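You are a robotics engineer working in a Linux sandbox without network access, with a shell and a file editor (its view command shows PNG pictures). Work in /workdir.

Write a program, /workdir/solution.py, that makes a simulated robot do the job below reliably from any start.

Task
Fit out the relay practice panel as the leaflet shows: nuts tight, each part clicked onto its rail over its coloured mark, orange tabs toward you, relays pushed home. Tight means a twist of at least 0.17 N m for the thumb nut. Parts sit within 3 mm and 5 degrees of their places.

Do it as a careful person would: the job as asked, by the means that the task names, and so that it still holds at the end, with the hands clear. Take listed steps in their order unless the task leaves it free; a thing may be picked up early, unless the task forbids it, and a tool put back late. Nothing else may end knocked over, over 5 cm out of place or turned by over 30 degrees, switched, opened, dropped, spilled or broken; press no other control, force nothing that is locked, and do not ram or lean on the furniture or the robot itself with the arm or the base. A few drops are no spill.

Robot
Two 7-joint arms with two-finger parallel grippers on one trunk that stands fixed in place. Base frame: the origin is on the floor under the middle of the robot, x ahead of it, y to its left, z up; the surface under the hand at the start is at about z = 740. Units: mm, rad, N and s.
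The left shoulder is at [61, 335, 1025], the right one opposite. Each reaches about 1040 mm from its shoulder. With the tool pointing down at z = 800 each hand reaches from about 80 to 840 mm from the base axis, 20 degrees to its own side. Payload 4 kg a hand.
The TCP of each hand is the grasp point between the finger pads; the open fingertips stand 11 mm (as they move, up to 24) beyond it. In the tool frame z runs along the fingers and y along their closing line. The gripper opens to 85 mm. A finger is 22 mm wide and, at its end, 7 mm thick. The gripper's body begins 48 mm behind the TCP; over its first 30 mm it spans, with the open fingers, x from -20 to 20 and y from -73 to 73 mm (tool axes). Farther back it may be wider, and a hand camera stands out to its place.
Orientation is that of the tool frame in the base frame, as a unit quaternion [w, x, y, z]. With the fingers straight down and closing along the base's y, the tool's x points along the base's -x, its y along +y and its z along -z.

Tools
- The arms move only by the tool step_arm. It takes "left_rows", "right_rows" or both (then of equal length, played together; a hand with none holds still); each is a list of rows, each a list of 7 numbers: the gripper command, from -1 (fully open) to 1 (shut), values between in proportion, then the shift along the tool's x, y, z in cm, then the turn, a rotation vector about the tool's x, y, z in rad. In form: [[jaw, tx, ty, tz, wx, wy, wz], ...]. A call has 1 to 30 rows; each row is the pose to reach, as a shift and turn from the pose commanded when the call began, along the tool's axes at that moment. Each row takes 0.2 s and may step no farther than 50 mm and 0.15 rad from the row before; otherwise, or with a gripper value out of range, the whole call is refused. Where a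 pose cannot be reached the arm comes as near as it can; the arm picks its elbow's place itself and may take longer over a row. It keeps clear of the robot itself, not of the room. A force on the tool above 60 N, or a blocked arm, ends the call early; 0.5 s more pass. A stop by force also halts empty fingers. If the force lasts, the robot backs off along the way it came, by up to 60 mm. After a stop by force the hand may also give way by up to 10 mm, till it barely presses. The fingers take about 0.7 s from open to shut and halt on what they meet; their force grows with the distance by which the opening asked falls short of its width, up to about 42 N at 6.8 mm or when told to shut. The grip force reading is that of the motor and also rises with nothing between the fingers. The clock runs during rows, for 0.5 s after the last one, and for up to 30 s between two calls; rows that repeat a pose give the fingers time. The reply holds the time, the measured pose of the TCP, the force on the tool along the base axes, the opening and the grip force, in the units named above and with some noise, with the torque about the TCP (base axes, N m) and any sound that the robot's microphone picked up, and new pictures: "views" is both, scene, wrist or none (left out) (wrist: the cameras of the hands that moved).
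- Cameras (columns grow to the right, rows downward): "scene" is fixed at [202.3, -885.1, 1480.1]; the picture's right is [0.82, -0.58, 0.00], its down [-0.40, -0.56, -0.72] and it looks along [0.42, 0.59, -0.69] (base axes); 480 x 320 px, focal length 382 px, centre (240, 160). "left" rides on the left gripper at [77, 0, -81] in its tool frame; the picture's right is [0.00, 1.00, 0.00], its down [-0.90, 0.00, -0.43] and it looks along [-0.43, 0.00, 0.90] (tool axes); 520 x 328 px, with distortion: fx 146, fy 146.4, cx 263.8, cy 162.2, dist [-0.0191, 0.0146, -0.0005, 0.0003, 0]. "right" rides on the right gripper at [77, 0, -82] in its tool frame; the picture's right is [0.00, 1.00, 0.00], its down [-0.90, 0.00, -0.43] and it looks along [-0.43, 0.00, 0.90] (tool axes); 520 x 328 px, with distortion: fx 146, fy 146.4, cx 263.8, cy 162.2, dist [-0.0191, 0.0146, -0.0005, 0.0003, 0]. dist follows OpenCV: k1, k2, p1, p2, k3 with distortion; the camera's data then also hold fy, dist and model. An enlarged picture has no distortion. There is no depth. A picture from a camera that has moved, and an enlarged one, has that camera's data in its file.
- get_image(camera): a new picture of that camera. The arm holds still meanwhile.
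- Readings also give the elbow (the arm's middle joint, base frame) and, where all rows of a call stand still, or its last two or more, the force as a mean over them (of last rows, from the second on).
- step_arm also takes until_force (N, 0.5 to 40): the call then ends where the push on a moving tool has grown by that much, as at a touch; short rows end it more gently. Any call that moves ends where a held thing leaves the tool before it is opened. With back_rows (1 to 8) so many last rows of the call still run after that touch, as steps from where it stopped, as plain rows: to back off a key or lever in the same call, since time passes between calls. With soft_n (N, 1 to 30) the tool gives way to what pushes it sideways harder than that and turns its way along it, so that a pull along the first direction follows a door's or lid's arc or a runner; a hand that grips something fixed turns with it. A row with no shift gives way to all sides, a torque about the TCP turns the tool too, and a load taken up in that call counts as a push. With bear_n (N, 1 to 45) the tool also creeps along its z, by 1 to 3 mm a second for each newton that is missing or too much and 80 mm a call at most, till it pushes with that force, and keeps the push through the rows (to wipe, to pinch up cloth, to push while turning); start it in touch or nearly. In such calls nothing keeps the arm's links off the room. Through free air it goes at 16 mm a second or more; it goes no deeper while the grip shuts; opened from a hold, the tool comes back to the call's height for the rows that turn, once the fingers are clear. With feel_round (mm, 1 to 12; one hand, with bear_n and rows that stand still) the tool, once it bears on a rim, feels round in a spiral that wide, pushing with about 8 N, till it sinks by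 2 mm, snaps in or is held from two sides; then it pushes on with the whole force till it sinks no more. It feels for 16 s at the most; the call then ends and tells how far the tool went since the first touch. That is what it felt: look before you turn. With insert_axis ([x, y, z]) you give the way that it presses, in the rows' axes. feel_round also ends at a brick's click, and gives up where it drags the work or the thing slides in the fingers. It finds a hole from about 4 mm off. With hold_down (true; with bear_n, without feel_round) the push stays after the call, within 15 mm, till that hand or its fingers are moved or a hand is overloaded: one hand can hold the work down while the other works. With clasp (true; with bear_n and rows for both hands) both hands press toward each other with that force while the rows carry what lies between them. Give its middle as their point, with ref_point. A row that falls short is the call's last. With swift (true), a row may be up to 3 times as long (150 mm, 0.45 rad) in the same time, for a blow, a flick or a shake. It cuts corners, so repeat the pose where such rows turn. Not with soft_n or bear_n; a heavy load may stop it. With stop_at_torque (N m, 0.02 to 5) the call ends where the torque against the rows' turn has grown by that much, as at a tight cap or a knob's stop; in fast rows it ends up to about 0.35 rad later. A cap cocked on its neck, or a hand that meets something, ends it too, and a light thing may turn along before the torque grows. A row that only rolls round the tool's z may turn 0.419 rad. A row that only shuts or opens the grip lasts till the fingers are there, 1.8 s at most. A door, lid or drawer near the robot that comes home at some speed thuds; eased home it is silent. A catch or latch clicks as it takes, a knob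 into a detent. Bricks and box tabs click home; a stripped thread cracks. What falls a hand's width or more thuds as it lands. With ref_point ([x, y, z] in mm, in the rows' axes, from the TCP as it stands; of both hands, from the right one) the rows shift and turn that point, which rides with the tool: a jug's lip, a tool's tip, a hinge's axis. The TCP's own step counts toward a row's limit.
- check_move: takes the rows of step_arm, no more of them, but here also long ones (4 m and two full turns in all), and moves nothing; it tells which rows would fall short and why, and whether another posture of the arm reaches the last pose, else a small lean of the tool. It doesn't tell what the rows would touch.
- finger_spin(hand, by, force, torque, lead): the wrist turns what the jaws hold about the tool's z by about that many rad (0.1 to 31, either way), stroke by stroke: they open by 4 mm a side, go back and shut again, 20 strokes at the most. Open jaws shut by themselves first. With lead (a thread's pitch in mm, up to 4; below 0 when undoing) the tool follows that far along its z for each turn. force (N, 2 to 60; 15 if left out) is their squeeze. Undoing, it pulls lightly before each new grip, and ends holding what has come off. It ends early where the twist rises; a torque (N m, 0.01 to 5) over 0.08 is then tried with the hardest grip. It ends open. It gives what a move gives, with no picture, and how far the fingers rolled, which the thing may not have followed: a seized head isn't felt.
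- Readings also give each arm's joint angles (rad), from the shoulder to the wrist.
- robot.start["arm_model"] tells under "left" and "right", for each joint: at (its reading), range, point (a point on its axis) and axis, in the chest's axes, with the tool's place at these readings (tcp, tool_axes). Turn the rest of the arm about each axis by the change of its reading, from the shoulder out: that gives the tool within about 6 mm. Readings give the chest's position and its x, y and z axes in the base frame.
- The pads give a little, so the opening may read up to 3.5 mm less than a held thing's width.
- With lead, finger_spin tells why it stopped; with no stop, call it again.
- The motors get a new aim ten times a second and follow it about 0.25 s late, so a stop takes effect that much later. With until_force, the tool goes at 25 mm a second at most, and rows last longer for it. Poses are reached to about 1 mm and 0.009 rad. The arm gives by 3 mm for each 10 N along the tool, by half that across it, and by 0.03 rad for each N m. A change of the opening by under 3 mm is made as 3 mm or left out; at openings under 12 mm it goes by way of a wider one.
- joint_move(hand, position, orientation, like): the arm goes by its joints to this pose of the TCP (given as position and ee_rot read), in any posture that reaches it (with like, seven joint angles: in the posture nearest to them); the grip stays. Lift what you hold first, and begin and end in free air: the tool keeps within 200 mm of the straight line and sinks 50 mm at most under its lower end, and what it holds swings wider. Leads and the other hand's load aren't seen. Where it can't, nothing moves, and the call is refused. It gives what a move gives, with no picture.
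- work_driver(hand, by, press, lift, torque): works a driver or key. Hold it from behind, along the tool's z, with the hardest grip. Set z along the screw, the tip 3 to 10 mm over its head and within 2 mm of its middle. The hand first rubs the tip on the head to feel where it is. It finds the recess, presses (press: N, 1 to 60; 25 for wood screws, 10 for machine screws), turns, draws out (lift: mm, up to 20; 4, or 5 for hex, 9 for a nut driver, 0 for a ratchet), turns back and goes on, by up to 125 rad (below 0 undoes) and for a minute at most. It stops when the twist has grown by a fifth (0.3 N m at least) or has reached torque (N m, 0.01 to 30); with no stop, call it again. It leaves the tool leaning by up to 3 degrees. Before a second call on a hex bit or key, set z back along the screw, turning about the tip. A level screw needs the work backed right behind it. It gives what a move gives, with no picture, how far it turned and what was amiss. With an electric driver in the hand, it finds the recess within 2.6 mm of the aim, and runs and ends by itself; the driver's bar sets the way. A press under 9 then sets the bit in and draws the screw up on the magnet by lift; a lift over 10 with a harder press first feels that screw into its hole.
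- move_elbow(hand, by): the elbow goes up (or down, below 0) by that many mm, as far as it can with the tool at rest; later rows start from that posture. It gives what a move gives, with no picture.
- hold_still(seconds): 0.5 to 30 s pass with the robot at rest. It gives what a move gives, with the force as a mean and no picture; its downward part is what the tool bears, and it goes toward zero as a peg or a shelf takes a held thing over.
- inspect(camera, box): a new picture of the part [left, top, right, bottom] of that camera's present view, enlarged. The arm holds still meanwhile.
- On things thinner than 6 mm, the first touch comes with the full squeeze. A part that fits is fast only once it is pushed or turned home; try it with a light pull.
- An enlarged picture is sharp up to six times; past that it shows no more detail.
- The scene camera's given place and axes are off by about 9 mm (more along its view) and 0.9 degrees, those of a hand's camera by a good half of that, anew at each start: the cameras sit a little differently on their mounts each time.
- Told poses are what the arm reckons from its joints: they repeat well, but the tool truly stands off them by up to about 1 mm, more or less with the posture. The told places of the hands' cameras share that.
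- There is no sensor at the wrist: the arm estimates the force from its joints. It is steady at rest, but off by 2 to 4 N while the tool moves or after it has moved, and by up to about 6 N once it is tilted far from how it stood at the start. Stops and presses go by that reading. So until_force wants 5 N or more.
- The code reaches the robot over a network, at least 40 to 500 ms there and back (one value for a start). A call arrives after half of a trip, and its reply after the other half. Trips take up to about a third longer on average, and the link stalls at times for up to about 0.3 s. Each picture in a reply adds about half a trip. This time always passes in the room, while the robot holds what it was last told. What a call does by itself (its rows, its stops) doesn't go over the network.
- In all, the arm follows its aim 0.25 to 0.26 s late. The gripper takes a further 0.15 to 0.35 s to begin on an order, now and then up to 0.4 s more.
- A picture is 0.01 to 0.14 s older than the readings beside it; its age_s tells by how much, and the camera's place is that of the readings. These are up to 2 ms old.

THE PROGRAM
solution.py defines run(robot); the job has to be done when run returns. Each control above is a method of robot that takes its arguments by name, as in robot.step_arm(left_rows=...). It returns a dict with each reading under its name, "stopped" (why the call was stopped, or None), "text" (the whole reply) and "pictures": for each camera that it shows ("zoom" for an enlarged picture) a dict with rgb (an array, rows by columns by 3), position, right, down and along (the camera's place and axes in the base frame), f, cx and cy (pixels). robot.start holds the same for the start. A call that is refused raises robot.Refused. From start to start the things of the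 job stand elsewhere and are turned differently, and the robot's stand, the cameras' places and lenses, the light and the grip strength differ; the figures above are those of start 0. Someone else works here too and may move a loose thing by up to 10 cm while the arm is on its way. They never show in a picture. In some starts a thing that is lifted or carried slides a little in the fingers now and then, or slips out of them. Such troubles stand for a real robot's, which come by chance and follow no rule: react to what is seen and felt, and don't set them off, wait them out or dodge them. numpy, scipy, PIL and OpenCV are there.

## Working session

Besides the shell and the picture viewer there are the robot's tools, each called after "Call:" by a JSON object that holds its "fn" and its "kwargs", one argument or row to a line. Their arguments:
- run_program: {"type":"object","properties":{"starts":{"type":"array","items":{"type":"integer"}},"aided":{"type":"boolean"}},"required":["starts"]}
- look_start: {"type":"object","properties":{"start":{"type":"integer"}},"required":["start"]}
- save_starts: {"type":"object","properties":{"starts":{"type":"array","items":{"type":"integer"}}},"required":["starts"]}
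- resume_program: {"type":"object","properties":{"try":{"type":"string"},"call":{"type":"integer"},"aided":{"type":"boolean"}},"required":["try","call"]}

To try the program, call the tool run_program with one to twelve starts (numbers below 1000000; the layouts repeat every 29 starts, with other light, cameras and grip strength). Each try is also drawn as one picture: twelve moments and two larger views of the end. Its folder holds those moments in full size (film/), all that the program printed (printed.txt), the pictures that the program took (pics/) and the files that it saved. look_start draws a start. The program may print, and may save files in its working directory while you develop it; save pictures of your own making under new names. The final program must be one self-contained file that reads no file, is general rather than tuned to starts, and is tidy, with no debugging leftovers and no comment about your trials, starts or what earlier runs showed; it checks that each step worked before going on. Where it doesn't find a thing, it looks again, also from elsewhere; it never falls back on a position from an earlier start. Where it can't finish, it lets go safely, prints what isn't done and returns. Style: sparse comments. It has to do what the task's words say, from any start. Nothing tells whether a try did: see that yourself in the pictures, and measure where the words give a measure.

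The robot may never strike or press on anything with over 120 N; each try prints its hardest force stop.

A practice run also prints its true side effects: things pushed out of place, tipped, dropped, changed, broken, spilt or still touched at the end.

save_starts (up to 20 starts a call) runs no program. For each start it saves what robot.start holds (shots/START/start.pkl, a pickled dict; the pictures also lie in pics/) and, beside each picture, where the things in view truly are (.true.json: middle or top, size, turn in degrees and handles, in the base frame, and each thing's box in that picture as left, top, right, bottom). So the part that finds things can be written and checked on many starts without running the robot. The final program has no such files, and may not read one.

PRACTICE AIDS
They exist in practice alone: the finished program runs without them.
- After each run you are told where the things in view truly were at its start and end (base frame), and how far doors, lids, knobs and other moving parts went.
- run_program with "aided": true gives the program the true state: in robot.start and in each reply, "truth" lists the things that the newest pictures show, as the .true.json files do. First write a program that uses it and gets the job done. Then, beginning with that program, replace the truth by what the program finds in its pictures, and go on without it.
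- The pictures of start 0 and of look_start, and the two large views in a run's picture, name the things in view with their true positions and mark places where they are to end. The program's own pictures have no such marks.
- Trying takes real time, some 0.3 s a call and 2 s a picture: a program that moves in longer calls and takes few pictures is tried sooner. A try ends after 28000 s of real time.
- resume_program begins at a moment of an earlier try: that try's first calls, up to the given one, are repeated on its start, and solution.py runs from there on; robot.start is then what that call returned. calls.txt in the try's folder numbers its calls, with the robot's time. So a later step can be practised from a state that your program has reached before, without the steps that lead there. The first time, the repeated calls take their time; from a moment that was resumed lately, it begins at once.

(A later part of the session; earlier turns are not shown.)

```bash
cd /workdir && cat src/a_geom.py src/b_shapes.py src/d_arm.py
```

```text
"""Fits out the relay practice panel. Lengths in mm, poses as 4x4 matrices in the base frame."""
import collections
import contextlib
import dataclasses
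import functools
import itertools

import cv2
import numpy as np
from scipy import ndimage
from scipy.optimize import least_squares
from scipy.spatial import ConvexHull, cKDTree
from scipy.spatial.transform import Rotation

PI = np.pi
X, Y, Z = np.eye(3)


class Trouble(Exception):
    """A step did not work."""


# ---------------------------------------------------------------- geometry

def rotation(vector):
    return cv2.Rodrigues(np.array(vector, float))[0]


def rotvec(matrix):
    return Rotation.from_matrix(matrix).as_rotvec()


def pose(position=(0, 0, 0), axes=np.eye(3)):
    out = np.eye(4)
    out[:3, :3], out[:3, 3] = axes, position
    return out


def shift(x=0.0, y=0.0, z=0.0):
    return pose((x, y, z))


def turn(x=0.0, y=0.0, z=0.0):
    return pose(axes=rotation((x, y, z)))


def nudge(six):
    return pose(six[:3], rotation(six[3:]))


def inv(frame):
    return pose(-frame[:3, :3].T @ frame[:3, 3], frame[:3, :3].T)


def apply(frame, points):
    return np.asarray(points, float) @ frame[:3, :3].T + frame[:3, 3]


def offset(a, b):
    """Shift and rotation vector that lead from a to b, in a's axes."""
    step = inv(a) @ b
    return np.r_[step[:3, 3], rotvec(step[:3, :3])]


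def apart(a, b):
    six = offset(a, b)
    return np.linalg.norm(six[:3]), np.linalg.norm(six[3:])


def heading(frame):
    return np.arctan2(frame[1, 0], frame[0, 0])


def wrap(angle):
    return (angle + PI) % (2 * PI) - PI


def unit(vectors):
    return vectors / (np.linalg.norm(vectors, axis=-1, keepdims=True) + 1e-9)


def box(x0, x1, y0, y1, z0, z1):
    return np.array(list(itertools.product((x0, x1), (y0, y1), (z0, z1))), float)


def ring(radius, z, x=0.0, y=0.0, n=24):
    angles = np.arange(n) * 2 * PI / n
    return np.c_[x + radius * np.cos(angles), y + radius * np.sin(angles), np.full(n, z)]


def rectangle(x, y, half_x, half_y, z):
    return [(x + a * half_x, y + b * half_y, z) for a, b in ((-1, -1), (1, -1), (1, 1), (-1, 1))]


# ---------------------------------------------------------------- shapes

def hull_planes(corners):
    return np.unique(ConvexHull(corners).equations.round(5), axis=0)


def hull_edges(corners):
    hull = ConvexHull(corners)
    for face, neighbours in enumerate(hull.neighbors):
        for k, other in enumerate(neighbours):
            if other > face and hull.equations[face, :3] @ hull.equations[other, :3] < 0.94:
                yield corners[np.delete(hull.simplices[face], k)]


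def loop(points):
    points = np.array(points, float)
    return list(zip(points, np.roll(points, -1, axis=0)))


def along_lines(lines, pitch):
    """Points spread along line segments, with their tangents."""
    points, tangents = [np.zeros((0, 3))], [np.zeros((0, 3))]
    for a, b in np.array(lines, float):
        n = max(1, round(np.linalg.norm(b - a) / pitch))
        points.append(a + np.outer((np.arange(n) + 0.5) / n, b - a))
        tangents.append(np.tile(unit(b - a), (n, 1)))
    return np.vstack(points), np.vstack(tangents)


class Shape:
    """A union of convex solids, with points on its edges and on further visible lines."""

    def __init__(self, solids, lines=(), pitch=2.0):
        planes = [hull_planes(solid) for solid in solids]
        self.planes = np.vstack(planes)
        self.firsts = np.cumsum([0] + [len(p) for p in planes[:-1]])
        self.solids = solids
        self.corners = np.vstack(solids)
        self.middle = (self.corners.min(0) + self.corners.max(0)) / 2
        self.radius = np.linalg.norm(self.corners - self.middle, axis=1).max()
        points, tangents = along_lines([e for solid in solids for e in hull_edges(solid)], pitch)
        u = unit(np.cross(tangents, (0.31, 0.53, 0.79)))
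        v = np.cross(tangents, u)
        filled = np.mean([self.distance(points + a * u + b * v) < 0 for a, b, _ in ring(0.3, 0, n=36)], axis=0)
        crease = (abs(filled - 0.5) > 0.04) & (filled < 0.95)
        drawn, drawn_tangents = along_lines(lines, pitch)
        self.points = np.vstack([points[crease], drawn])
        self.tangents = np.vstack([tangents[crease], drawn_tangents])
        self.skin = np.vstack([self.corners, points[::2]])

    def distance(self, points):
        """A lower bound of the distance to the surface; negative inside."""
        heights = points @ self.planes[:, :3].T + self.planes[:, 3]
        return np.maximum.reduceat(heights, self.firsts, axis=1).min(axis=1)

    def hides(self, eye, points, grow=-0.15):
        near = points @ self.planes[:, :3].T + self.planes[:, 3] - grow
        far = self.planes[:, :3] @ eye + self.planes[:, 3] - grow
        cross = near / (near - far + 1e-9)
        enter = np.where(near > 0, np.where(far > 0, 2, cross), 0)
        leave = np.where((near <= 0) & (far > 0), cross, 1)
        return (np.maximum.reduceat(enter, self.firsts, axis=1)
                < np.minimum.reduceat(leave, self.firsts, axis=1)).any(axis=1)


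def clearance(shape, frame, others):
    """The least distance between a shape and a list of (shape, pose), counted up to 30 mm."""
    least = 30.0
    for other, other_frame in others:
        relative = inv(frame) @ other_frame
        if shape.distance(apply(relative, other.middle[None]))[0] < other.radius + least:
            least = min(least, shape.distance(apply(relative, other.skin)).min(),
                        other.distance(apply(inv(relative), shape.skin)).min())
    return least


def room(bodies, obstacles):
    return min(clearance(*body, obstacles) for body in bodies)


def lowest(bodies):
    return min(apply(frame, shape.corners)[:, 2].min() for shape, frame in bodies)


def prism(half_x, profile):
    return np.array([(x, y, z) for x in (-half_x, half_x) for y, z in profile], float)


def slab(half_x, half_y, z0, z1):
    return box(-half_x, half_x, -half_y, half_y, z0, z1)


def cylinder(radius, z0, z1, x=0.0, y=0.0):
    return np.vstack([ring(radius, z0, x, y), ring(radius, z1, x, y)])


def both_ends(solid):
    return [solid, solid * (1, -1, 1)]


def feet(half_x, half_y):
    return both_ends(prism(half_x, [(18.2, FOOT), (18.2, 3), (20.5, 0), (half_y, 0), (half_y, FOOT)]))


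def screws(radius, z, xs, y):
    return [line for x in xs for end in (-y, y) for line in loop(ring(radius, z, x, end, n=8))]


def base_shape(half_x, lines=()):
    grooves = [((-10, y, SOCKET), (10, y, SOCKET)) for y in (-13.1, 13.1)]
    return Shape(feet(half_x, 36.9) + [slab(half_x, 36.9, FOOT, 16.8), slab(half_x, 26, 16.8, 26.8),
                                       slab(half_x, 15, 26.8, SOCKET), box(-5, 5, -43, -36.9, 1.2, 3.6)],
                 grooves + list(lines))


def finger_reach(gap):
    """How far the fingertips stand beyond the TCP."""
    return np.sqrt(57.5 ** 2 - (gap / 2 - 5.7) ** 2) - 33


@functools.lru_cache(None)
def gripper_shape(gap):
    y, z = gap / 2, finger_reach(gap)
    pad = box(-11, 11, y, y + 7.5, z - 38, z)
    finger = prism(11, [(y + 7, z - 16), (y + 12, z - 22), (y + 15, z - 38), (y + 7, z - 38)])
    links = prism(19.6, [(y + 1, z - 38), (y + 15, z - 36), (y + 31.5, z - 47), (62 + y * 0.28, -60),
                         (68, -95), (7, -95), (5, -72)])
    return Shape(both_ends(pad) + both_ends(finger) + both_ends(links), pitch=4)


def hand(gap, tool):
    return [(gripper_shape(round(gap)), tool), (PALM, tool), (WRIST, tool)]


PALM = Shape([slab(38, 43, -145, -64)], pitch=5)
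WRIST = Shape([np.vstack([box(55, 100, -22, 22, -115, -70), box(30, 31, -12, 12, -135, -110)]),
               box(-62, 80, -46, 46, -180, -140), box(-62, -38, -20, 20, -140, -90), slab(46, 46, -350, -180)], pitch=6)

TABLE = 740.0
FOOT = 7.7
SOCKET = 28.8
PLATE_TOP = 20.0
STRIP = 3.0
STUD_TOP = 20.0
STUD_X, RAIL_Y = 108.0, 47.0
PIN_X, PIN_ROWS = 6.6, np.array([-6.9, 0.3, 5.3, 9.4])
PIN_LENGTH = 6.0
REST_TOP = 16.0

# x, y, half width and half length of the coloured marks
MARKS = {
    "circuit breaker": [(-70, RAIL_Y, 9, 40)],
    "earth bar": [(66, RAIL_Y, 8, 33)],
    "red block": [(-19.6, RAIL_Y, 6, 33)],
    "grey block": [(-6.5, RAIL_Y, 6, 33), (6.5, RAIL_Y, 6, 33)],
    "blue block": [(19.6, RAIL_Y, 6, 33)],
    "narrow black base": [(-68, -RAIL_Y, 11.5, 37)],
    "blue base": [(-25, -RAIL_Y, 11.5, 37)],
    "wide black base": [(21, -RAIL_Y, 15, 37)],
    "grey base": [(68, -RAIL_Y, 15, 37)],
}
STUDS = list(itertools.product((-STUD_X, STUD_X), (RAIL_Y, -RAIL_Y)))
DOT_PITCH = 5.5
DOTS = np.array([(i, j, 0) for i in range(-21, 22) for j in range(-16, 17)]) * DOT_PITCH

PLATE = Shape([slab(125, 100, -PLATE_TOP, 0)] + both_ends(box(-120, 120, RAIL_Y - 12, RAIL_Y + 12, 0, STRIP)),
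              [line for marks in MARKS.values() for mark in marks for line in loop(rectangle(*mark, 0))], pitch=4)
STUD = Shape([slab(3, 3, 0, STUD_TOP)])
RAIL = Shape([slab(118, 13.5, 0, 1)] + both_ends(box(-118, 118, 12.5, 13.5, 1, 6.5))
             + both_ends(box(-118, 118, 12.5, 17.5, 6.5, 7.5)),
             loop(ring(4, 1, -STUD_X)) + loop(ring(4, 1, STUD_X))
             + [line for x in range(-75, 76, 25) for line in loop(
                 [(x + a + 6.5 * np.sign(a), b, 1) for a, b, _ in apply(turn(z=PI / 10 + 0.01), ring(2.5, 0, n=10))])],
             pitch=5)
NUT = Shape([cylinder(7, 0, 8.6), np.vstack([ring(11.7, 8.6), ring(11.15, 18)])], loop(ring(3.3, 18, n=16)))
BREAKER = Shape(feet(8.75, 40) + [slab(8.75, 40, FOOT, 49.6), slab(8.75, 22.3, 49.6, 67.8),
                                  box(-5.8, 5.8, -15.6, -8.2, 67.8, 76.5)],
                loop(rectangle(0, 15, 7.5, 3.2, 67.8)) + screws(4.5, 49.6, [0], 31))
EARTH_BAR = Shape(feet(8, 27.9) + [slab(8, 27.9, FOOT, 25.7), slab(4.6, 25.7, 25.7, 35.7)])
BLOCK = Shape(feet(6, 25) + [prism(6, [(s * y, z) for s in (-1, 1) for y, z in ((25, FOOT), (25, 33.8), (17, 45.9))])])
NARROW_BASE = base_shape(11.25)
WIDE_BASE = base_shape(14.6, screws(2.9, 26.8, (-10.5, -3.5, 3.5, 10.5), 20.5) + screws(2.9, 16.8, (-7, 0, 7), 31.5))
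AMBER_RELAY = Shape([slab(10.55, 13.4, 0, 35.5)], pitch=1.5)
CLEAR_RELAY = Shape(AMBER_RELAY.solids, loop(rectangle(0, 0, 10.55, 13.4, 5.9)), pitch=1.5)
TIMER = Shape([slab(10.65, 13.75, 0, 45.6), cylinder(8.2, 45.6, 50.6, y=-4)], loop(rectangle(0, 10, 9, 2.5, 45.6)), 1.5)
CHANNEL = Shape([slab(116, 20, 0, 11)], loop(rectangle(0, 0, 116, 10, 11)), pitch=5)
RAIL_REST = Shape([box(x - 6, x + 6, -62, 62, 0, REST_TOP) for x in (-70, 70)] + [slab(64, 6, 0, 6)], pitch=5)
LEAFLET = Shape([np.array([(x, y, z) for y in (-210, 210) for x, z in ((0, 0), (148, 260), (220, 0))], float)], pitch=5)


# ---------------------------------------------------------------- arms

DOWN = turn(y=PI)
OPEN = 85.0


def floats(values):
    return [float(v) for v in values]


class Chain:
    """Kinematics of one arm."""

    def __init__(self, start, name):
        model = start["arm_model"][name]
        chest = pose(start["chest position"], np.array(start["chest axes"]).T)
        self.zero = np.array(model["at"])
        self.low, self.high = np.array(model["range"]).T
        self.points = apply(chest, model["point"])
        self.axes = unit(np.array(model["axis"]) @ chest[:3, :3].T)
        self.tool = chest @ pose(model["tcp"], np.array(model["tool_axes"]).T)
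        self.shoulder = self.points[1]
        self.wrist = apply(inv(self.tool), self.points[5])
        self.length = np.linalg.norm(np.diff(self.points[1::2], axis=0), axis=1).sum()

    def forward(self, joints):
        frame, points, axes = np.eye(4), np.zeros((7, 3)), np.zeros((7, 3))
        for i, (point, axis) in enumerate(zip(self.points, self.axes)):
            points[i], axes[i] = frame[:3, :3] @ point + frame[:3, 3], frame[:3, :3] @ axis
            frame[:3, :3] = frame[:3, :3] @ rotation(axis * (joints[i] - self.zero[i]))
            frame[:3, 3] = points[i] - frame[:3, :3] @ point
        return frame @ self.tool, points, axes

    def spans(self, target):
        return 260 < np.linalg.norm(apply(target, self.wrist) - self.shoulder) < self.length - 12

    def descend(self, target, joints, elbow):
        joints = np.array(joints, float)
        for _ in range(40):
            tool, points, axes = self.forward(joints)
            miss = np.r_[(target - tool)[:3, 3] / 400, rotvec(target[:3, :3] @ tool[:3, :3].T), elbow - joints[2]]
            if abs(miss).max() < 1e-3:
                return wrap(joints)
            slope = np.vstack([np.cross(axes, tool[:3, 3] - points).T / 400, axes.T, np.eye(7)[2]])
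            step = np.linalg.solve(slope.T @ slope + 1e-3 * np.eye(7), slope.T @ miss)
            joints += step * min(1, 0.6 / (abs(step[:6]).max() + 1e-9))
            joints[3] = max(joints[3], 0.15)
        return None

    def solve(self, target):
        """Joint angles for a tool pose with the elbow up and room at every joint, or None."""
        if not self.spans(target):
            return None
        for elbow in (-0.5, -0.9, -0.1, -1.3, 0.3):
            joints = self.descend(target, (0, 0.7, elbow, 1.4, 0.3, 1.1, 0), elbow)
            if joints is None:
                continue
            flipped = wrap(joints * (1, 1, 1, 1, 1, -1, 1) + (0, 0, 0, 0, PI, 0, PI))
            joints = flipped if joints[5] < 0 else joints
            room = np.minimum(joints - self.low, self.high - joints)
            if (room > (0.15, 0.15, 0.15, 0.08, 0.2, 0.08, 0.15)).all() and joints[5] > 0.25 and joints[1] < 1.45:
                return joints
        return None


class Arm:
    """One arm with its gripper and camera."""

    def __init__(self, robot, name):
        self.robot, self.name = robot, name
        self.side = 1 if name == "left" else -1
        self.chain = Chain(robot.start, name)
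        self.read(robot.start)
        self.aim = self.tool
        self.asked = OPEN
        self.lens = robot.start["pictures"][name]
        self.mount = inv(self.tool) @ told_pose(self.lens)
        self.mount_error = np.eye(4)
        self.wood = np.zeros(3)
        self.home = shift(400, self.side * 450, 1030) @ turn(z=self.side * 1.5) @ DOWN
        self.load = self.grip = None

    @property
    def held(self):
        return self.tool @ inv(self.grip.tool)

    def bodies(self, tool):
        """The hand at a pose, with what it holds."""
        held = [(self.load.shape, tool @ inv(self.grip.tool))] if self.load else []
        return hand(max(self.gap, self.asked), tool) + held

    def reaches(self, tool):
        return self.side * tool[1, 3] > -260 and self.chain.solve(tool) is not None

    def eased(self, tool, pivot=None):
        """A tool pose, leant just enough to lie within the arm's length."""
        pivot = tool[:3, 3] if pivot is None else pivot
        axis = unit(np.cross(pivot - self.chain.shoulder, Z))
        leant = (pose(pivot, rotation(axis * lean)) @ pose(-pivot) @ tool for lean in np.arange(0, 1, 0.02))
        return next(filter(self.chain.spans, leant), tool)

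    def route(self, target, joints, detour):
        """Rows to a target on a straight line that bulges by detour, turning as the joints would."""
        ends = ((self.joints, self.aim), (joints, target))
        errors = [offset(self.chain.forward(angles)[0], tool) for angles, tool in ends]
        rows = [self.aim, self.aim]
        for k in np.linspace(0, 1, 241):
            turned = self.chain.forward(self.joints * (1 - k) + joints * k)[0] @ nudge(errors[0] * (1 - k) + errors[1] * k)
            place = (self.aim * (1 - k) + target * k)[:3, 3] + min(1, 5 * k, 5 - 5 * k) * np.array(detour)
            row = self.eased(pose(place, turned[:3, :3]))
            if (np.array(apart(rows[-2], row)) < (46, 0.14)).all():
                rows.pop()
            rows.append(row)
        return rows[1:]

    def read(self, reply):
        w, x, y, z = reply[self.name + "_ee_rot"]
        self.tool = pose(reply[self.name + "_position"], Rotation.from_quat([x, y, z, w]).as_matrix())
        self.joints = np.array(reply[self.name + "_joint angles"])
        self.force = np.array(reply[self.name + "_wrist_force"])
        self.gap = reply[self.name + "_finger_gap"]

    def call(self, control, **arguments):
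        try:
            reply = getattr(self.robot, control)(**arguments)
        except self.robot.Refused as refusal:
            raise Trouble(f"{control} was refused: {refusal}") from refusal
        if self.name + "_position" in reply:
            self.read(reply)
        return reply

    def rest(self, seconds=0.5):
        return self.call("hold_still", seconds=seconds)

    def play(self, poses, **options):
        jaw = 1 - 2 * self.asked / OPEN
        for first in range(0, len(poses), 30):
            batch = poses[first:first + 30]
            rows = [floats([jaw, *offset(self.aim, p) / (10, 10, 10, 1, 1, 1)]) for p in batch]
            reply = self.call("step_arm", **{self.name + "_rows": rows}, **options)
            short = "out of reach" in reply["text"]
            self.aim = self.tool if reply["stopped"] or short or "bear_n" in options else batch[-1]
            if short and apart(self.tool, batch[-1])[0] > 3 and not reply["stopped"]:
                raise Trouble(f"the {self.name} arm fell short")
            if reply["stopped"]:
                break
        return reply

    def move(self, poses):
        """Plays rows that should meet nothing."""
        reply = self.play(poses)
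        if reply["stopped"]:
            raise Trouble(f"the {self.name} arm stopped: {reply['stopped']}")
        return reply

    def line(self, target, speed):
        six = offset(self.aim, target)
        n = int(max(np.linalg.norm(six[:3]) / (0.2 * speed), np.linalg.norm(six[3:]) / 0.12)) + 1
        return [self.aim @ nudge(six * (k + 1) / n) for k in range(n)]

    def glide(self, target, speed=100.0):
        return self.move(self.line(target, speed))

    def feel(self, target, force=9.0):
        """Creeps toward a pose, aiming off by as much as the arm now lags; tells whether it touched something."""
        return bool(self.play(self.line(target @ inv(self.tool) @ self.aim, 20), until_force=force)["stopped"])

    def rise(self, by):
        return self.move([self.eased(row) for row in self.line(shift(z=by) @ self.aim, 90)])

    def swing(self, target):
        x, y, z, w = Rotation.from_matrix(target[:3, :3]).as_quat()
        reply = self.call("joint_move", hand=self.name, position=floats(target[:3, 3]),
                          orientation=floats((w, x, y, z)), like=floats(self.chain.solve(target)))
        self.aim = self.tool if reply["stopped"] else target
        return reply

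    def set_gap(self, gap):
        self.asked = float(np.clip(gap, 0, OPEN))
        return self.play([self.aim] * 2)

    def look(self, point, radius, blockers=()):
        """An enlarged picture that shows radius mm around a point."""
        local = apply(inv(self.tool @ self.mount @ self.mount_error), point)
        depth = max(local[2], 30)
        size = np.array(self.lens["rgb"].shape[1::-1])
        high = np.clip(self.lens["f"] * radius * np.linalg.norm(local) / depth ** 2, size[1] / 12, size[1] / 2.1)
        half = size / size[1] * high
        middle = np.clip(self.lens["f"] * local[:2] / depth + (self.lens["cx"], self.lens["cy"]), half, size - half)
        reply = self.call("inspect", camera=self.name, box=floats([*(middle - half), *(middle + half)]))
        picture = reply["pictures"]["zoom"]
        told = told_pose(picture)
        self.tool = told @ inv(self.mount)
        return View(picture, told @ self.mount_error, self.tool, [*hand(self.gap, self.tool)[:2], *blockers], self.wood)

    def viewpoint(self, point, distance, yaw, lean=0.0):
        """The tool pose, leaning forward by lean, that sees a point well clear of the fingers."""
        axes = turn(z=self.side * yaw) @ turn(y=-lean) @ DOWN
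        sight = distance * np.array([0, -np.sin(0.3), np.cos(0.3)])
        return self.eased(pose(point - apply(axes @ self.mount, sight)) @ axes, np.array(point, float))
```

```bash
cd /workdir && cat src/c_vision.py src/d_kinds.py
```

```text
# ---------------------------------------------------------------- pictures

def sample(image, pixels):
    pixels = np.asarray(pixels, np.float32)
    grid = pixels if pixels.ndim == 3 else pixels[None]
    values = cv2.remap(image, grid, None, cv2.INTER_LINEAR)
    return values if pixels.ndim == 3 else values[0]


def gradients(image):
    smooth = cv2.GaussianBlur(image.astype(np.float32), (0, 0), 0.7)
    return [cv2.Sobel(smooth, cv2.CV_32F, 1 - k, k, scale=1 / 8) for k in (0, 1)]


def tint(rgb):
    """Log red over green, log blue over green, and log green."""
    red, green, blue = np.moveaxis(np.log(np.asarray(rgb, np.float32) + 8), -1, 0)
    return np.stack([red - green, blue - green, green], -1)


def told_pose(picture):
    axes = np.c_[picture["right"], picture["down"], picture["along"]]
    return pose(picture["position"], Rotation.from_matrix(axes).as_matrix())


class View:
    """An enlarged picture, its camera, and the things known to stand in the way."""

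    def __init__(self, picture, camera, tool, blockers, wood=0.0):
        self.rgb = picture["rgb"]
        self.f = picture["f"]
        self.centre = np.array([picture["cx"], picture["cy"]]) - 0.5
        self.size = np.array(self.rgb.shape[1::-1])
        self.camera, self.tool, self.blockers = camera, tool, list(blockers)
        self.wood = wood

    @functools.lru_cache(6)
    def gradients(self):
        return gradients(self.rgb)

    def odd(self):
        """Where the picture shows something other than bare wood."""
        tints = tint(cv2.GaussianBlur(self.rgb, (0, 0), 1.2)) - self.wood
        slope = np.hypot(*(cv2.Sobel(tints[..., 2], -1, 1 - k, k, scale=1 / 8) for k in (0, 1)))
        slope *= min(2.0, self.scale(self.ground(self.size / 2, TABLE)))
        around = cv2.resize(tint(cv2.medianBlur(self.rgb[::8, ::8].copy(), 25)), self.rgb.shape[1::-1]) - self.wood
        pale = ((tints - around) @ np.float32([(-1, 1, 0.6), (-1, 1, 0)]).T > (0.2, 0.09)).all(2)
        odd = (np.hypot(1.3 * tints[..., 0], tints[..., 1]) > 0.17) | (slope > 0.07) | pale
        return cv2.morphologyEx(odd.astype(np.uint8), cv2.MORPH_CLOSE, np.ones((5, 5)))

    def colour(self, mask):
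        """The tint within a mask, against that of the table."""
        bare = self.rgb[::4, ::4][self.odd[::4, ::4] == 0]
        table = np.median(tint(bare), axis=0) if len(bare) > 300 else self.wood
        return np.median(tint(self.rgb[mask > 0]), axis=0) - table if mask.any() else np.zeros(3)

    def project(self, points):
        local = apply(inv(self.camera), points)
        return self.f * local[..., :2] / np.maximum(local[..., 2:], 1) + self.centre

    def ground(self, pixels, z):
        flat = (np.asarray(pixels, float) - self.centre) / self.f
        rays = flat @ self.camera[:3, :2].T + self.camera[:3, 2]
        return self.camera[:3, 3] + rays * (z - self.camera[2, 3]) / np.minimum(rays[..., 2:], -1e-3)

    def flatten(self, points, z):
        """Where points appear on the level z."""
        eye = self.camera[:3, 3]
        return (eye + (points - eye) * (z - eye[2]) / (points[..., 2:] - eye[2]))[..., :2]

    def covers(self, pixels):
        return ((pixels > 2) & (pixels < self.size - 3)).all(axis=-1)

    def scale(self, point):
        """Pixels for each mm at that point."""
        return self.f / max(apply(inv(self.camera), point)[2], 20)

    def shows(self, points):
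        seen = self.covers(self.project(points))
        for shape, frame in self.blockers:
            back = inv(frame)
            seen[seen] = ~shape.hides(apply(back, self.camera[:3, 3]), apply(back, points[seen]), grow=0.5)
        return seen

    def shows_on(self, shape, frame, points):
        seen = ~shape.hides(apply(inv(frame), self.camera[:3, 3]), points)
        seen[seen] = self.shows(apply(frame, points[seen]))
        return seen

    def edges(self, shape, frame):
        """The visible edge points of a shape: place, pixel and normal in the picture."""
        seen = self.shows_on(shape, frame, shape.points)
        places = apply(frame, shape.points[seen])
        pixels = self.project(places)
        run = unit(self.project(apply(frame, (shape.points + shape.tangents)[seen])) - pixels)
        return places, pixels, run[:, ::-1] * (1, -1)

    def nearest_edges(self, pixels, normals, reach):
        """Distance along each normal to the likeliest edge, and its weight."""
        steps = np.arange(-np.ceil(reach) - 1, np.ceil(reach) + 2)
        probes = pixels[:, None] + steps[:, None] * normals[:, None]
        gx, gy = (sample(g, probes) for g in self.gradients())
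        nx, ny = normals[:, 0, None, None], normals[:, 1, None, None]
        across = np.linalg.norm(gx * nx + gy * ny, axis=2)
        sharp = np.maximum(across - 1.5 * np.linalg.norm(gx * ny - gy * nx, axis=2), 0)[:, 1:-1]
        left, mid, right = across[:, :-2], across[:, 1:-1], across[:, 2:]
        weight = ((mid >= left) & (mid > right)) * sharp ** 2 / (sharp ** 2 + 25)
        where = steps[1:-1] + 0.5 * (left - right) / np.minimum(left + right - 2 * mid, -1e-6)
        best = np.argmax(weight * sharp ** 0.2 * np.exp(-(steps[1:-1] / reach) ** 2), axis=1)
        rows = np.arange(len(pixels))
        return np.clip(where[rows, best], steps[0], steps[-1]), weight[rows, best]

    def outline(self, shape, frame):
        mask = np.zeros(self.rgb.shape[:2], np.uint8)
        for solid in shape.solids:
            corners = apply(frame, solid)
            depths = apply(inv(self.camera), corners)[:, 2] - 5
            cuts = [(a * far - b * near) / (far - near) for a, near in zip(corners, depths) if near <= 0
                    for b, far in zip(corners, depths) if far > 0]
            if depths.max() > 0:
                corners = np.vstack([corners[depths > 0], *cuts])
                cv2.fillConvexPoly(mask, cv2.convexHull(self.project(corners).round().astype(np.int32)), 1)
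        return mask


def edge_score(shape, frame, views, within=0.45):
    """The share of a shape's visible edges that the pictures confirm."""
    votes = []
    for view in views:
        _, pixels, normals = view.edges(shape, frame)
        if len(pixels):
            slack = max(1.0, within * view.scale(frame[:3, 3]))
            miss, weight = view.nearest_edges(pixels, normals, slack)
            votes.extend(weight * np.exp(-(miss / slack) ** 4))
    return np.sum(votes) / max(len(votes), 25)


ON_TABLE = (20, 20, 0.01, 1e-4, 1e-4, 0.5)
FREE = (20, 20, 20, 0.2, 0.2, 0.2)


def fit(shape, guess, views, spread=ON_TABLE, axes=np.eye(3), reach=3.0):
    """Moves a shape onto the edges in the pictures. spread: how freely it shifts and turns in axes."""
    pivot = pose(apply(guess, shape.middle), axes)
    frame, total = guess, np.zeros(6)
    prior = np.diag(1 / np.square(spread))
    for span in np.geomspace(reach, 0.4, 7):
        rows, misses, weights, limits = [], [], [], []
        for view in views:
            places, pixels, normals = view.edges(shape, frame)
            if len(places) < 5:
                continue
            limit = max(1.5, span * view.scale(pivot[:3, 3]))
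            miss, weight = view.nearest_edges(pixels, normals, limit)
            push = np.stack([((view.project(places + 0.1 * a) - pixels) * normals).sum(1) * 10 for a in axes.T], 1)
            rows.append(np.c_[push, np.cross(apply(inv(pivot), places), push)])
            misses.append(miss)
            weights.append(weight)
            limits.append(np.full(len(miss), limit))
        if not rows:
            return guess, 0.0
        rows, misses, weights, limits = map(np.concatenate, (rows, misses, weights, limits))
        step = np.zeros(6)
        for soft in (1.0, 0.5, 0.35, 0.35):
            weighted = rows.T * weights / (1 + ((misses - rows @ step) / (soft * limits)) ** 2) ** 2
            step = np.linalg.solve(weighted @ rows + prior, weighted @ misses - prior @ total)
        total += step
        frame = pivot @ nudge(total) @ inv(pivot) @ guess
    return frame, edge_score(shape, frame, views)


def fit_in_hand(shape, guess, views):
    """The pose of a part between the pads. One picture tells depth poorly, so that changes only on good evidence."""
    axes = views[0].tool[:3, :3]
    depth, pitch = (20, 0.2) if len(views) > 1 else (0.003, 1e-4)
    roll = 0.2 if shape is RAIL else 1e-4
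    frame, score = fit(shape, guess, views, (20, 20, depth, 1e-4, pitch, roll), axes, 1.5)
    return frame


def edge_field(view, middle, half, cell):
    """Edges seen from above on a grid round middle, as vectors at twice the angle of their normal."""
    steps = (np.arange(4 * half + 2) - 2 * half - 0.5) * cell / 2
    pixels = view.project(middle + np.dstack(np.broadcast_arrays(steps[None], steps[:, None], 0)))
    gx, gy = gradients(sample(view.rgb, pixels))
    field = np.dstack([(gx * gx - gy * gy).sum(2), 2 * (gx * gy).sum(2)])
    field /= np.linalg.norm(field, axis=2, keepdims=True) + 50
    field *= cv2.erode(view.covers(pixels).astype(np.uint8), np.ones((5, 5)))[..., None]
    return cv2.resize(cv2.GaussianBlur(field, (0, 0), 1.6), (2 * half + 1,) * 2, interpolation=cv2.INTER_AREA)


def match(shape, frames, view, radius, keep=3):
    """Slides each trial pose level by up to radius; returns those that lie best on the edges."""
    middle = apply(frames[0], shape.middle)
    middle[2] = (middle[2] + 2 * apply(frames[0], shape.corners)[:, 2].max()) / 3
    cell = np.clip(shape.radius / 28, 1.0, 2.7)
    slide, half = int(radius / cell) + 1, int(1.4 * shape.radius / cell) + 3
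    field = np.moveaxis(edge_field(view, middle, half + slide, cell), 2, 0).copy()
    windows = np.lib.stride_tricks.sliding_window_view(field, (2 * slide + 1,) * 2, axis=(1, 2))
    step = 1 + len(shape.points) // 300
    points, tangents = shape.points[::step], shape.tangents[::step]
    found = []
    for frame in frames:
        seen = ~shape.hides(apply(inv(frame), view.camera[:3, 3]), points)
        flat = view.flatten(apply(frame, points[seen]), middle[2])
        run = unit(view.flatten(apply(frame, (points + tangents)[seen]), middle[2]) - flat)
        u, v = np.clip(((flat - middle[:2]) / cell + half).round().astype(int), 0, 2 * half).T
        once = np.unique(u * 1000 + v, return_index=True)[1]
        template = np.array([run[:, 1] ** 2 - run[:, 0] ** 2, -2 * run[:, 0] * run[:, 1]], np.float32)
        _, score, _, place = cv2.minMaxLoc(np.tensordot(template[:, once], windows[:, v[once], u[once]]))
        found.append((score / (len(once) + 1), shift(*(np.array(place) - slide) * cell) @ frame))
    best = []
    for _, frame in sorted(found, key=lambda item: -item[0]):
        if len(best) < keep and all(apart(frame, other)[1] > 0.3 or apart(frame, other)[0] > 12 for other in best):
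            best.append(frame)
    return best


def all_headings(shape, rest, place, level, count=0):
    """A shape that rests as given on a level, with its middle over place, turned every way."""
    middle = apply(rest, shape.middle)
    lying = shift(-middle[0], -middle[1], -apply(rest, shape.corners)[:, 2].min()) @ rest
    count = count or 4 * int(min(20, shape.radius / 3))
    return [shift(place[0], place[1], level) @ turn(z=2 * PI * k / count) @ lying for k in range(count)]


def fit_dots(guess, views, spread):
    """Refines the plate's pose on its perforation; also returns how many holes agree."""
    seen = []
    for view in views:
        scale = view.scale(view.ground(view.size / 2, guess[2, 3]))
        size = 2 * int(1.5 * scale) + 3
        dark = cv2.morphologyEx(view.rgb.astype(np.float32).mean(2), cv2.MORPH_BLACKHAT, np.ones((size, size)))
        dark = cv2.GaussianBlur(dark, (0, 0), max(1.0, 0.55 * scale))
        v, u = np.array(np.nonzero(((dark == cv2.dilate(dark, np.ones((5, 5)))) & (dark > 12))[1:-1, 1:-1])) + 1
        peaks = np.c_[u, v].astype(float)
        for axis, (a, b) in enumerate(((dark[v, u - 1], dark[v, u + 1]), (dark[v - 1, u], dark[v + 1, u]))):
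            peaks[:, axis] += 0.5 * (a - b) / np.minimum(a + b - 2 * dark[v, u], -1e-6)
        dots = DOTS[~PLATE.hides(apply(inv(guess), view.camera[:3, 3]), DOTS + (0, 0, 0.1))]
        dots = dots[view.shows(apply(guess, dots))]
        if len(peaks) and len(dots):
            seen.append((view, scale, dots, cKDTree(peaks)))
    six, count = np.zeros(6), 0
    for limit in (1.6, 0.7, 0.3):
        pairs = []
        for view, scale, dots, tree in seen:
            gap, index = tree.query(view.project(apply(guess @ nudge(six), dots)))
            pairs.append((view, dots[gap < limit * scale], tree.data[index[gap < limit * scale]]))
        count = sum(len(dots) for _, dots, _ in pairs)
        if count < 12:
            return guess, 0

        def misses(x):
            off = [(view.project(apply(guess @ nudge(x), dots)) - peaks).ravel() for view, dots, peaks in pairs]
            off = np.concatenate(off)
            return np.r_[off / (1 + (off / 0.5) ** 2) ** 0.25, 0.3 * x / spread]

        six = least_squares(misses, six, x_scale=[1, 1, 1, 0.01, 0.01, 0.01]).x
    return guess @ nudge(six), count


def search_plate(view, place, level, radius):
    trials = match(PLATE, all_headings(PLATE, np.eye(4), place, level), view, radius, keep=2)
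    trials += [frame @ turn(z=PI) for frame in trials]
    return max((fit(PLATE, frame, [view], (20, 20, 5, 0.01, 0.01, 0.2), reach=5) for frame in trials),
               key=lambda result: result[1])


def sight_plate(view, guess):
    """The plate's pose as one uncalibrated picture shows it, or None."""
    trials = [guess @ turn(z=a) @ shift(z=z) for a in (-0.03, 0, 0.03) for z in (-8, 0, 8)]
    frame, _ = fit(PLATE, match(PLATE, trials, view, 25)[0], [view], FREE, reach=4)
    frame, holes = fit_dots(frame, [view], FREE)
    return frame if holes > 150 and edge_score(PLATE, frame, [view], 0.8) > 0.4 else None


def track_plate(view, guess):
    """The pose of a plate that has moved little, or None. The holes repeat, so the edges tell which is which."""
    frame, holes = max((fit_dots(trial, [view], FREE) for trial in (guess, fit(PLATE, guess, [view], reach=6)[0])),
                       key=lambda result: result[1])
    shifted = [frame @ shift(x * DOT_PITCH, y * DOT_PITCH) for x in (0, -1, 1) for y in (0, -1, 1)]
    scores = [edge_score(PLATE, trial, [view], 0.8) for trial in shifted]
    return shifted[np.argmax(scores)] if holes > 30 and max(scores) > 0.35 else None


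def solve_mount(sightings):
    """The error of a camera's mount and the plate's pose, from (told camera pose, plate pose as seen)."""
    first = sightings[0][1]

    def misses(x):
        return np.concatenate([offset(first @ nudge(x[6:]), camera @ nudge(x[:6]) @ inv(camera) @ plate)
                               * (1, 1, 1, 200, 200, 200) for camera, plate in sightings]
                              + [x[:6] * (0.015, 0.015, 0.015, 8, 8, 8)])

    result = least_squares(misses, np.zeros(12), loss="soft_l1", f_scale=0.3)
    return nudge(result.x[:6]), first @ nudge(result.x[6:]), abs(result.fun[:-6]).max()


# ---------------------------------------------------------------- kinds of parts

UPRIGHT, ON_SIDE, ON_END, OVERTURNED = np.eye(4), turn(y=PI / 2), turn(x=PI / 2), turn(y=PI)
HALF_TURN = [np.eye(4), turn(z=PI)]
TILTS = (0, 0.25, -0.25, 0.5, -0.5, 0.75, -0.75)


@dataclasses.dataclass(eq=False)
class Grip:
    tool: np.ndarray
    width: float
    cost: float


def pinch(closing, approach, tip, width, cost=0.0):
    """Tool poses in a part's frame, both ways round and tilted, with the fingers no deeper than tip."""
    grips = []
    for flip, tilt in itertools.product(HALF_TURN, TILTS):
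        straight = pose(tip - 6 * approach, np.c_[np.cross(closing, approach), closing, approach]) @ flip
        deeper = (6 - 11 * abs(np.sin(tilt))) / np.cos(tilt)
        grips.append(Grip(straight @ turn(y=tilt) @ shift(z=deeper - finger_reach(width)), width, cost + 4 * abs(tilt)))
    return grips


def side_pinch(closing, across, depth, z, width, cost=0.0):
    return [grip for way in (across, -across) for grip in pinch(closing, way, way * depth + z * Z, width, cost)]


def patch_cue(points, weights, bias):
    """Evidence from -1 to 1 that some points of a part have a telling tint."""
    def cue(shape, frame, view):
        seen = points[view.shows_on(shape, frame, points)]
        if not len(seen):
            return 0.0
        tints = tint(sample(view.rgb, view.project(apply(frame, seen)))) - view.wood
        return np.clip(tints @ weights + bias, -1, 1).sum() / (len(seen) + 1)
    return cue


def pin_cue(shape, frame, view):
    """Evidence from -1 to 1 that a relay's uneven pin rows run as its pose says."""
    def faintest_pin(x, rows, zs):
        ys = np.arange(-1, 1.1, 0.25)[:, None, None] + rows[:, None] + (-1.1, 0, 1.1)
        tints = tint(sample(view.rgb, view.project(apply(frame, spots([x], ys.ravel(), zs))))) * (2, 2, 1)
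        ridges = (-0.5, 1, -0.5) @ tints.reshape(*ys.shape, len(zs), 3).mean(3)
        return max(0, (ridges * unit(ridges.sum(1, keepdims=True))).sum(2).min(1).max())

    evidence = 0.0
    for x in (-PIN_X, PIN_X):
        zs = np.arange(0.75 - PIN_LENGTH, -1, 0.5)
        zs = zs[view.shows_on(shape, frame, spots([x], [0], zs))]
        if len(zs) > 2:
            right, mirrored = faintest_pin(x, PIN_ROWS, zs), faintest_pin(x, -PIN_ROWS, zs)
            evidence += 0.5 * (right - mirrored) / (right + mirrored + 0.03)
    return evidence


def spots(xs, ys, zs):
    return np.array(list(itertools.product(xs, ys, zs)), float)


DARK = (0, 0, -2.5), -1.6
TAB_CUE = patch_cue(np.vstack([spots((-3.5, 3.5), (-38.5, -40.5), (1.2, 3.6)), spots((-2, 2), (-42,), (1.2, 3.6)),
                               spots((-5, 5), (-38.5, -39.5, -40.5), (2.4,))]), (2, -2, 0), -1.1)


class Kind:
    """twins: turns that leave a part the same; guises: turns that only its cues tell apart."""

    def __init__(self, shape, colour, spread, rests, grips, twins=HALF_TURN[:1], guises=HALF_TURN[:1], cues=()):
        self.shape, self.colour, self.colour_spread = shape, np.array(colour), np.array(spread)
        self.rests, self.tumbles = rests
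        self.grips, self.twins, self.guises, self.cues = grips, twins, guises, cues


def block_kind(colour, spread):
    grips = (pinch(Y, -Z, (6.5, 0, 22.5), 50) + pinch(Y, -Z, (-6.5, 0, 22.5), 50) + side_pinch(Y, X, 4, 7.5, 50)
             + side_pinch(Z, X, 4, 26.8, 38.2, 1) + side_pinch(X, Y, -10, 8, 12, 1) + pinch(X, Z, 20 * Z, 12, 1))
    return Kind(BLOCK, colour, spread, ([ON_SIDE, UPRIGHT], [ON_END, OVERTURNED]), grips, twins=HALF_TURN)


def base_kind(shape, colour, spread):
    width = np.ptp(shape.corners[:, 0])
    grips = (pinch(X, -Z, 13 * Z, width) + pinch(Y, -Z, 18.5 * Z, 52, 1.5) + pinch(X, Z, 20 * Z, width)
             + side_pinch(Y, X, 6, 30.3, 52) + side_pinch(Z, X, 6, 18.25, 21.1, 1))
    return Kind(shape, colour, spread, ([ON_SIDE, UPRIGHT], [OVERTURNED]), grips, guises=HALF_TURN, cues=[TAB_CUE])


def relay_kind(shape, colour, spread, end_cue):
    thick, wide, high = np.ptp(shape.solids[0], axis=0)
    top = shape.corners[:, 2].max()
    grips = (pinch(Y, -Z, 19.5 * Z, wide) + pinch(X, -Z, 19.5 * Z, thick, 1.5) + pinch(Y, Z, 12 * Z, wide)
             + side_pinch(Y, X, 5, 4, wide) + side_pinch(X, Y, 2, 4, thick)
             + side_pinch(Z, X, 7, (top - PIN_LENGTH) / 2, top + PIN_LENGTH, 6))
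    guises = HALF_TURN + [shift(z=high) @ turn(x=PI), shift(z=high) @ turn(y=PI)]
    rests = [rest @ guise for rest in (ON_SIDE, ON_END) for guise in HALF_TURN], [OVERTURNED, UPRIGHT]
    return Kind(shape, colour, spread, rests, grips, guises=guises, cues=[end_cue, pin_cue])


KINDS = {
    "rail": Kind(RAIL, (-0.1, 0.15, -0.3), (0.2, 0.3, 2), ([UPRIGHT], [OVERTURNED]),
                 [grip for x in (0, -35, 35) for grip in pinch(Y, -Z, (x, 0, 1), 35, abs(x) / 25)]
                 + pinch(Y, Z, (35, 0, 5.5), 27), twins=HALF_TURN),
    "thumb nut": Kind(NUT, (0.15, -0.6, -0.65), (0.2, 0.35, 0.9), ([UPRIGHT, OVERTURNED], [ON_SIDE]),
                      [grip for way in ring(1, 0, n=12)[:6] for grip in pinch(way, -Z, 8.5 * Z, 23)
                       + pinch(way, Z, 5.5 * Z, 14)] + side_pinch(Y, X, 4, -5.5, 14),
                      twins=[turn(z=a) for a in np.arange(4) * PI / 2]),
    "circuit breaker": Kind(BREAKER, (-0.12, 0.2, 0.1), (0.12, 0.15, 0.45), ([UPRIGHT, ON_SIDE], []),
                            pinch(X, -Z, 42 * Z, 17.5) + pinch(Y, -Z, 53 * Z, 44.6, 1.5) + side_pinch(Y, X, 6, 63, 44.6),
                            guises=HALF_TURN, cues=[patch_cue(spots((-4, 0, 4), (14, 16), (67.8,)), (3, 0, 0), -0.7),
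                                                    patch_cue(spots((-5.8, 0, 5.8), (-13, -11), (73, 76.5)), *DARK)]),
    "earth bar": Kind(EARTH_BAR, (-0.82, -0.39, -0.25), (0.45, 0.3, 0.6), ([ON_SIDE, UPRIGHT], []),
                      pinch(X, -Z, 13 * Z, 16) + pinch(Y, -Z, 13 * Z, 56, 1.5) + side_pinch(Y, X, 5.5, 13, 56)
                      + side_pinch(Z, X, 5.5, 22.7, 30, 1), twins=HALF_TURN),
    "red block": block_kind((0.9, 0.13, -0.9), (0.5, 0.3, 0.8)),
    "grey block": block_kind((-0.15, 0.24, -0.17), (0.12, 0.15, 0.5)),
    "blue block": block_kind((-0.63, 0.75, -0.45), (0.35, 0.35, 0.6)),
    "narrow black base": base_kind(NARROW_BASE, (-0.06, 0.11, -1.3), (0.15, 0.2, 0.5)),
    "blue base": base_kind(NARROW_BASE, (-0.58, 0.72, -0.48), (0.35, 0.35, 0.6)),
    "wide black base": base_kind(WIDE_BASE, (-0.06, 0.11, -1.3), (0.15, 0.2, 0.5)),
    "grey base": base_kind(WIDE_BASE, (-0.13, 0.22, -0.3), (0.15, 0.2, 0.35)),
    "clear relay": relay_kind(CLEAR_RELAY, (-0.04, 0.09, -0.48), (0.15, 0.2, 0.6), patch_cue(
        np.vstack([spots((-10.55, 0, 10.55), (-11, -3, 2.5, 11), (0, 3)), spots((-5, 5), (-13.4, 13.4), (3,))]), *DARK)),
    "amber relay": relay_kind(AMBER_RELAY, (0.3, -0.55, -0.62), (0.2, 0.35, 0.6),
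                              patch_cue(spots((-9, -2, 2, 9), (-11, -3, 2.5, 11), (0,)), (-2, 2, -1), -0.2)),
    "timer": relay_kind(TIMER, (-0.085, 0.075, 0.25), (0.1, 0.15, 0.4), patch_cue(
        np.vstack([spots((-8.2, -4, 0, 4, 8.2), (-4,), (48, 50.6)), spots((0,), (-12.2, 4.2), (48,))]), *DARK)),
}
CHANNEL_KIND = Kind(CHANNEL, (0.3, 0.35, -0.35), (0.2, 0.2, 0.6), ([UPRIGHT], []), [])

Step = collections.namedtuple("Step", "name kind seat")
ON_RAIL = STRIP + 7.5 - FOOT
RELAYS = {"narrow black base": "clear relay", "blue base": "clear relay",
          "wide black base": "amber relay", "grey base": "timer"}
STEPS = [Step(name, KINDS[name], shift(*place)) for name, *place in
         [("rail", 0, y, STRIP) for y in (RAIL_Y, -RAIL_Y)]
         + [("thumb nut", *stud, STRIP + 1) for stud in STUDS]
         + [(name, *mark[:2], ON_RAIL) for name, marks in MARKS.items() for mark in marks]
         + [(name, *MARKS[base][0][:2], ON_RAIL + SOCKET) for base, name in RELAYS.items()]]


class Thing:
    """A part, where it is, and what the pictures so far say for each of its guises."""

    def __init__(self, kind, frame, likeness=0.0, views=()):
        self.kind, self.shape, self.frame = kind, kind.shape, frame
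        self.likeness, self.views = likeness, views
        self.votes = np.zeros(len(kind.guises))

    @property
    def body(self):
        return self.shape, self.frame

    @property
    def middle(self):
        return apply(self.frame, self.shape.middle)

    def orient(self, views):
        """Turns the pose the way round that the cues favour; tells whether that changed it."""
        for view, cue in itertools.product(views, self.kind.cues):
            self.votes += view.scale(self.middle) * np.array([cue(self.shape, self.frame @ guise, view)
                                                              for guise in self.kind.guises])
        best = int(self.votes.argmax())
        self.frame = self.frame @ self.kind.guises[best]
        self.votes = self.votes[np.arange(len(self.votes)) ^ best]
        return best != 0
```

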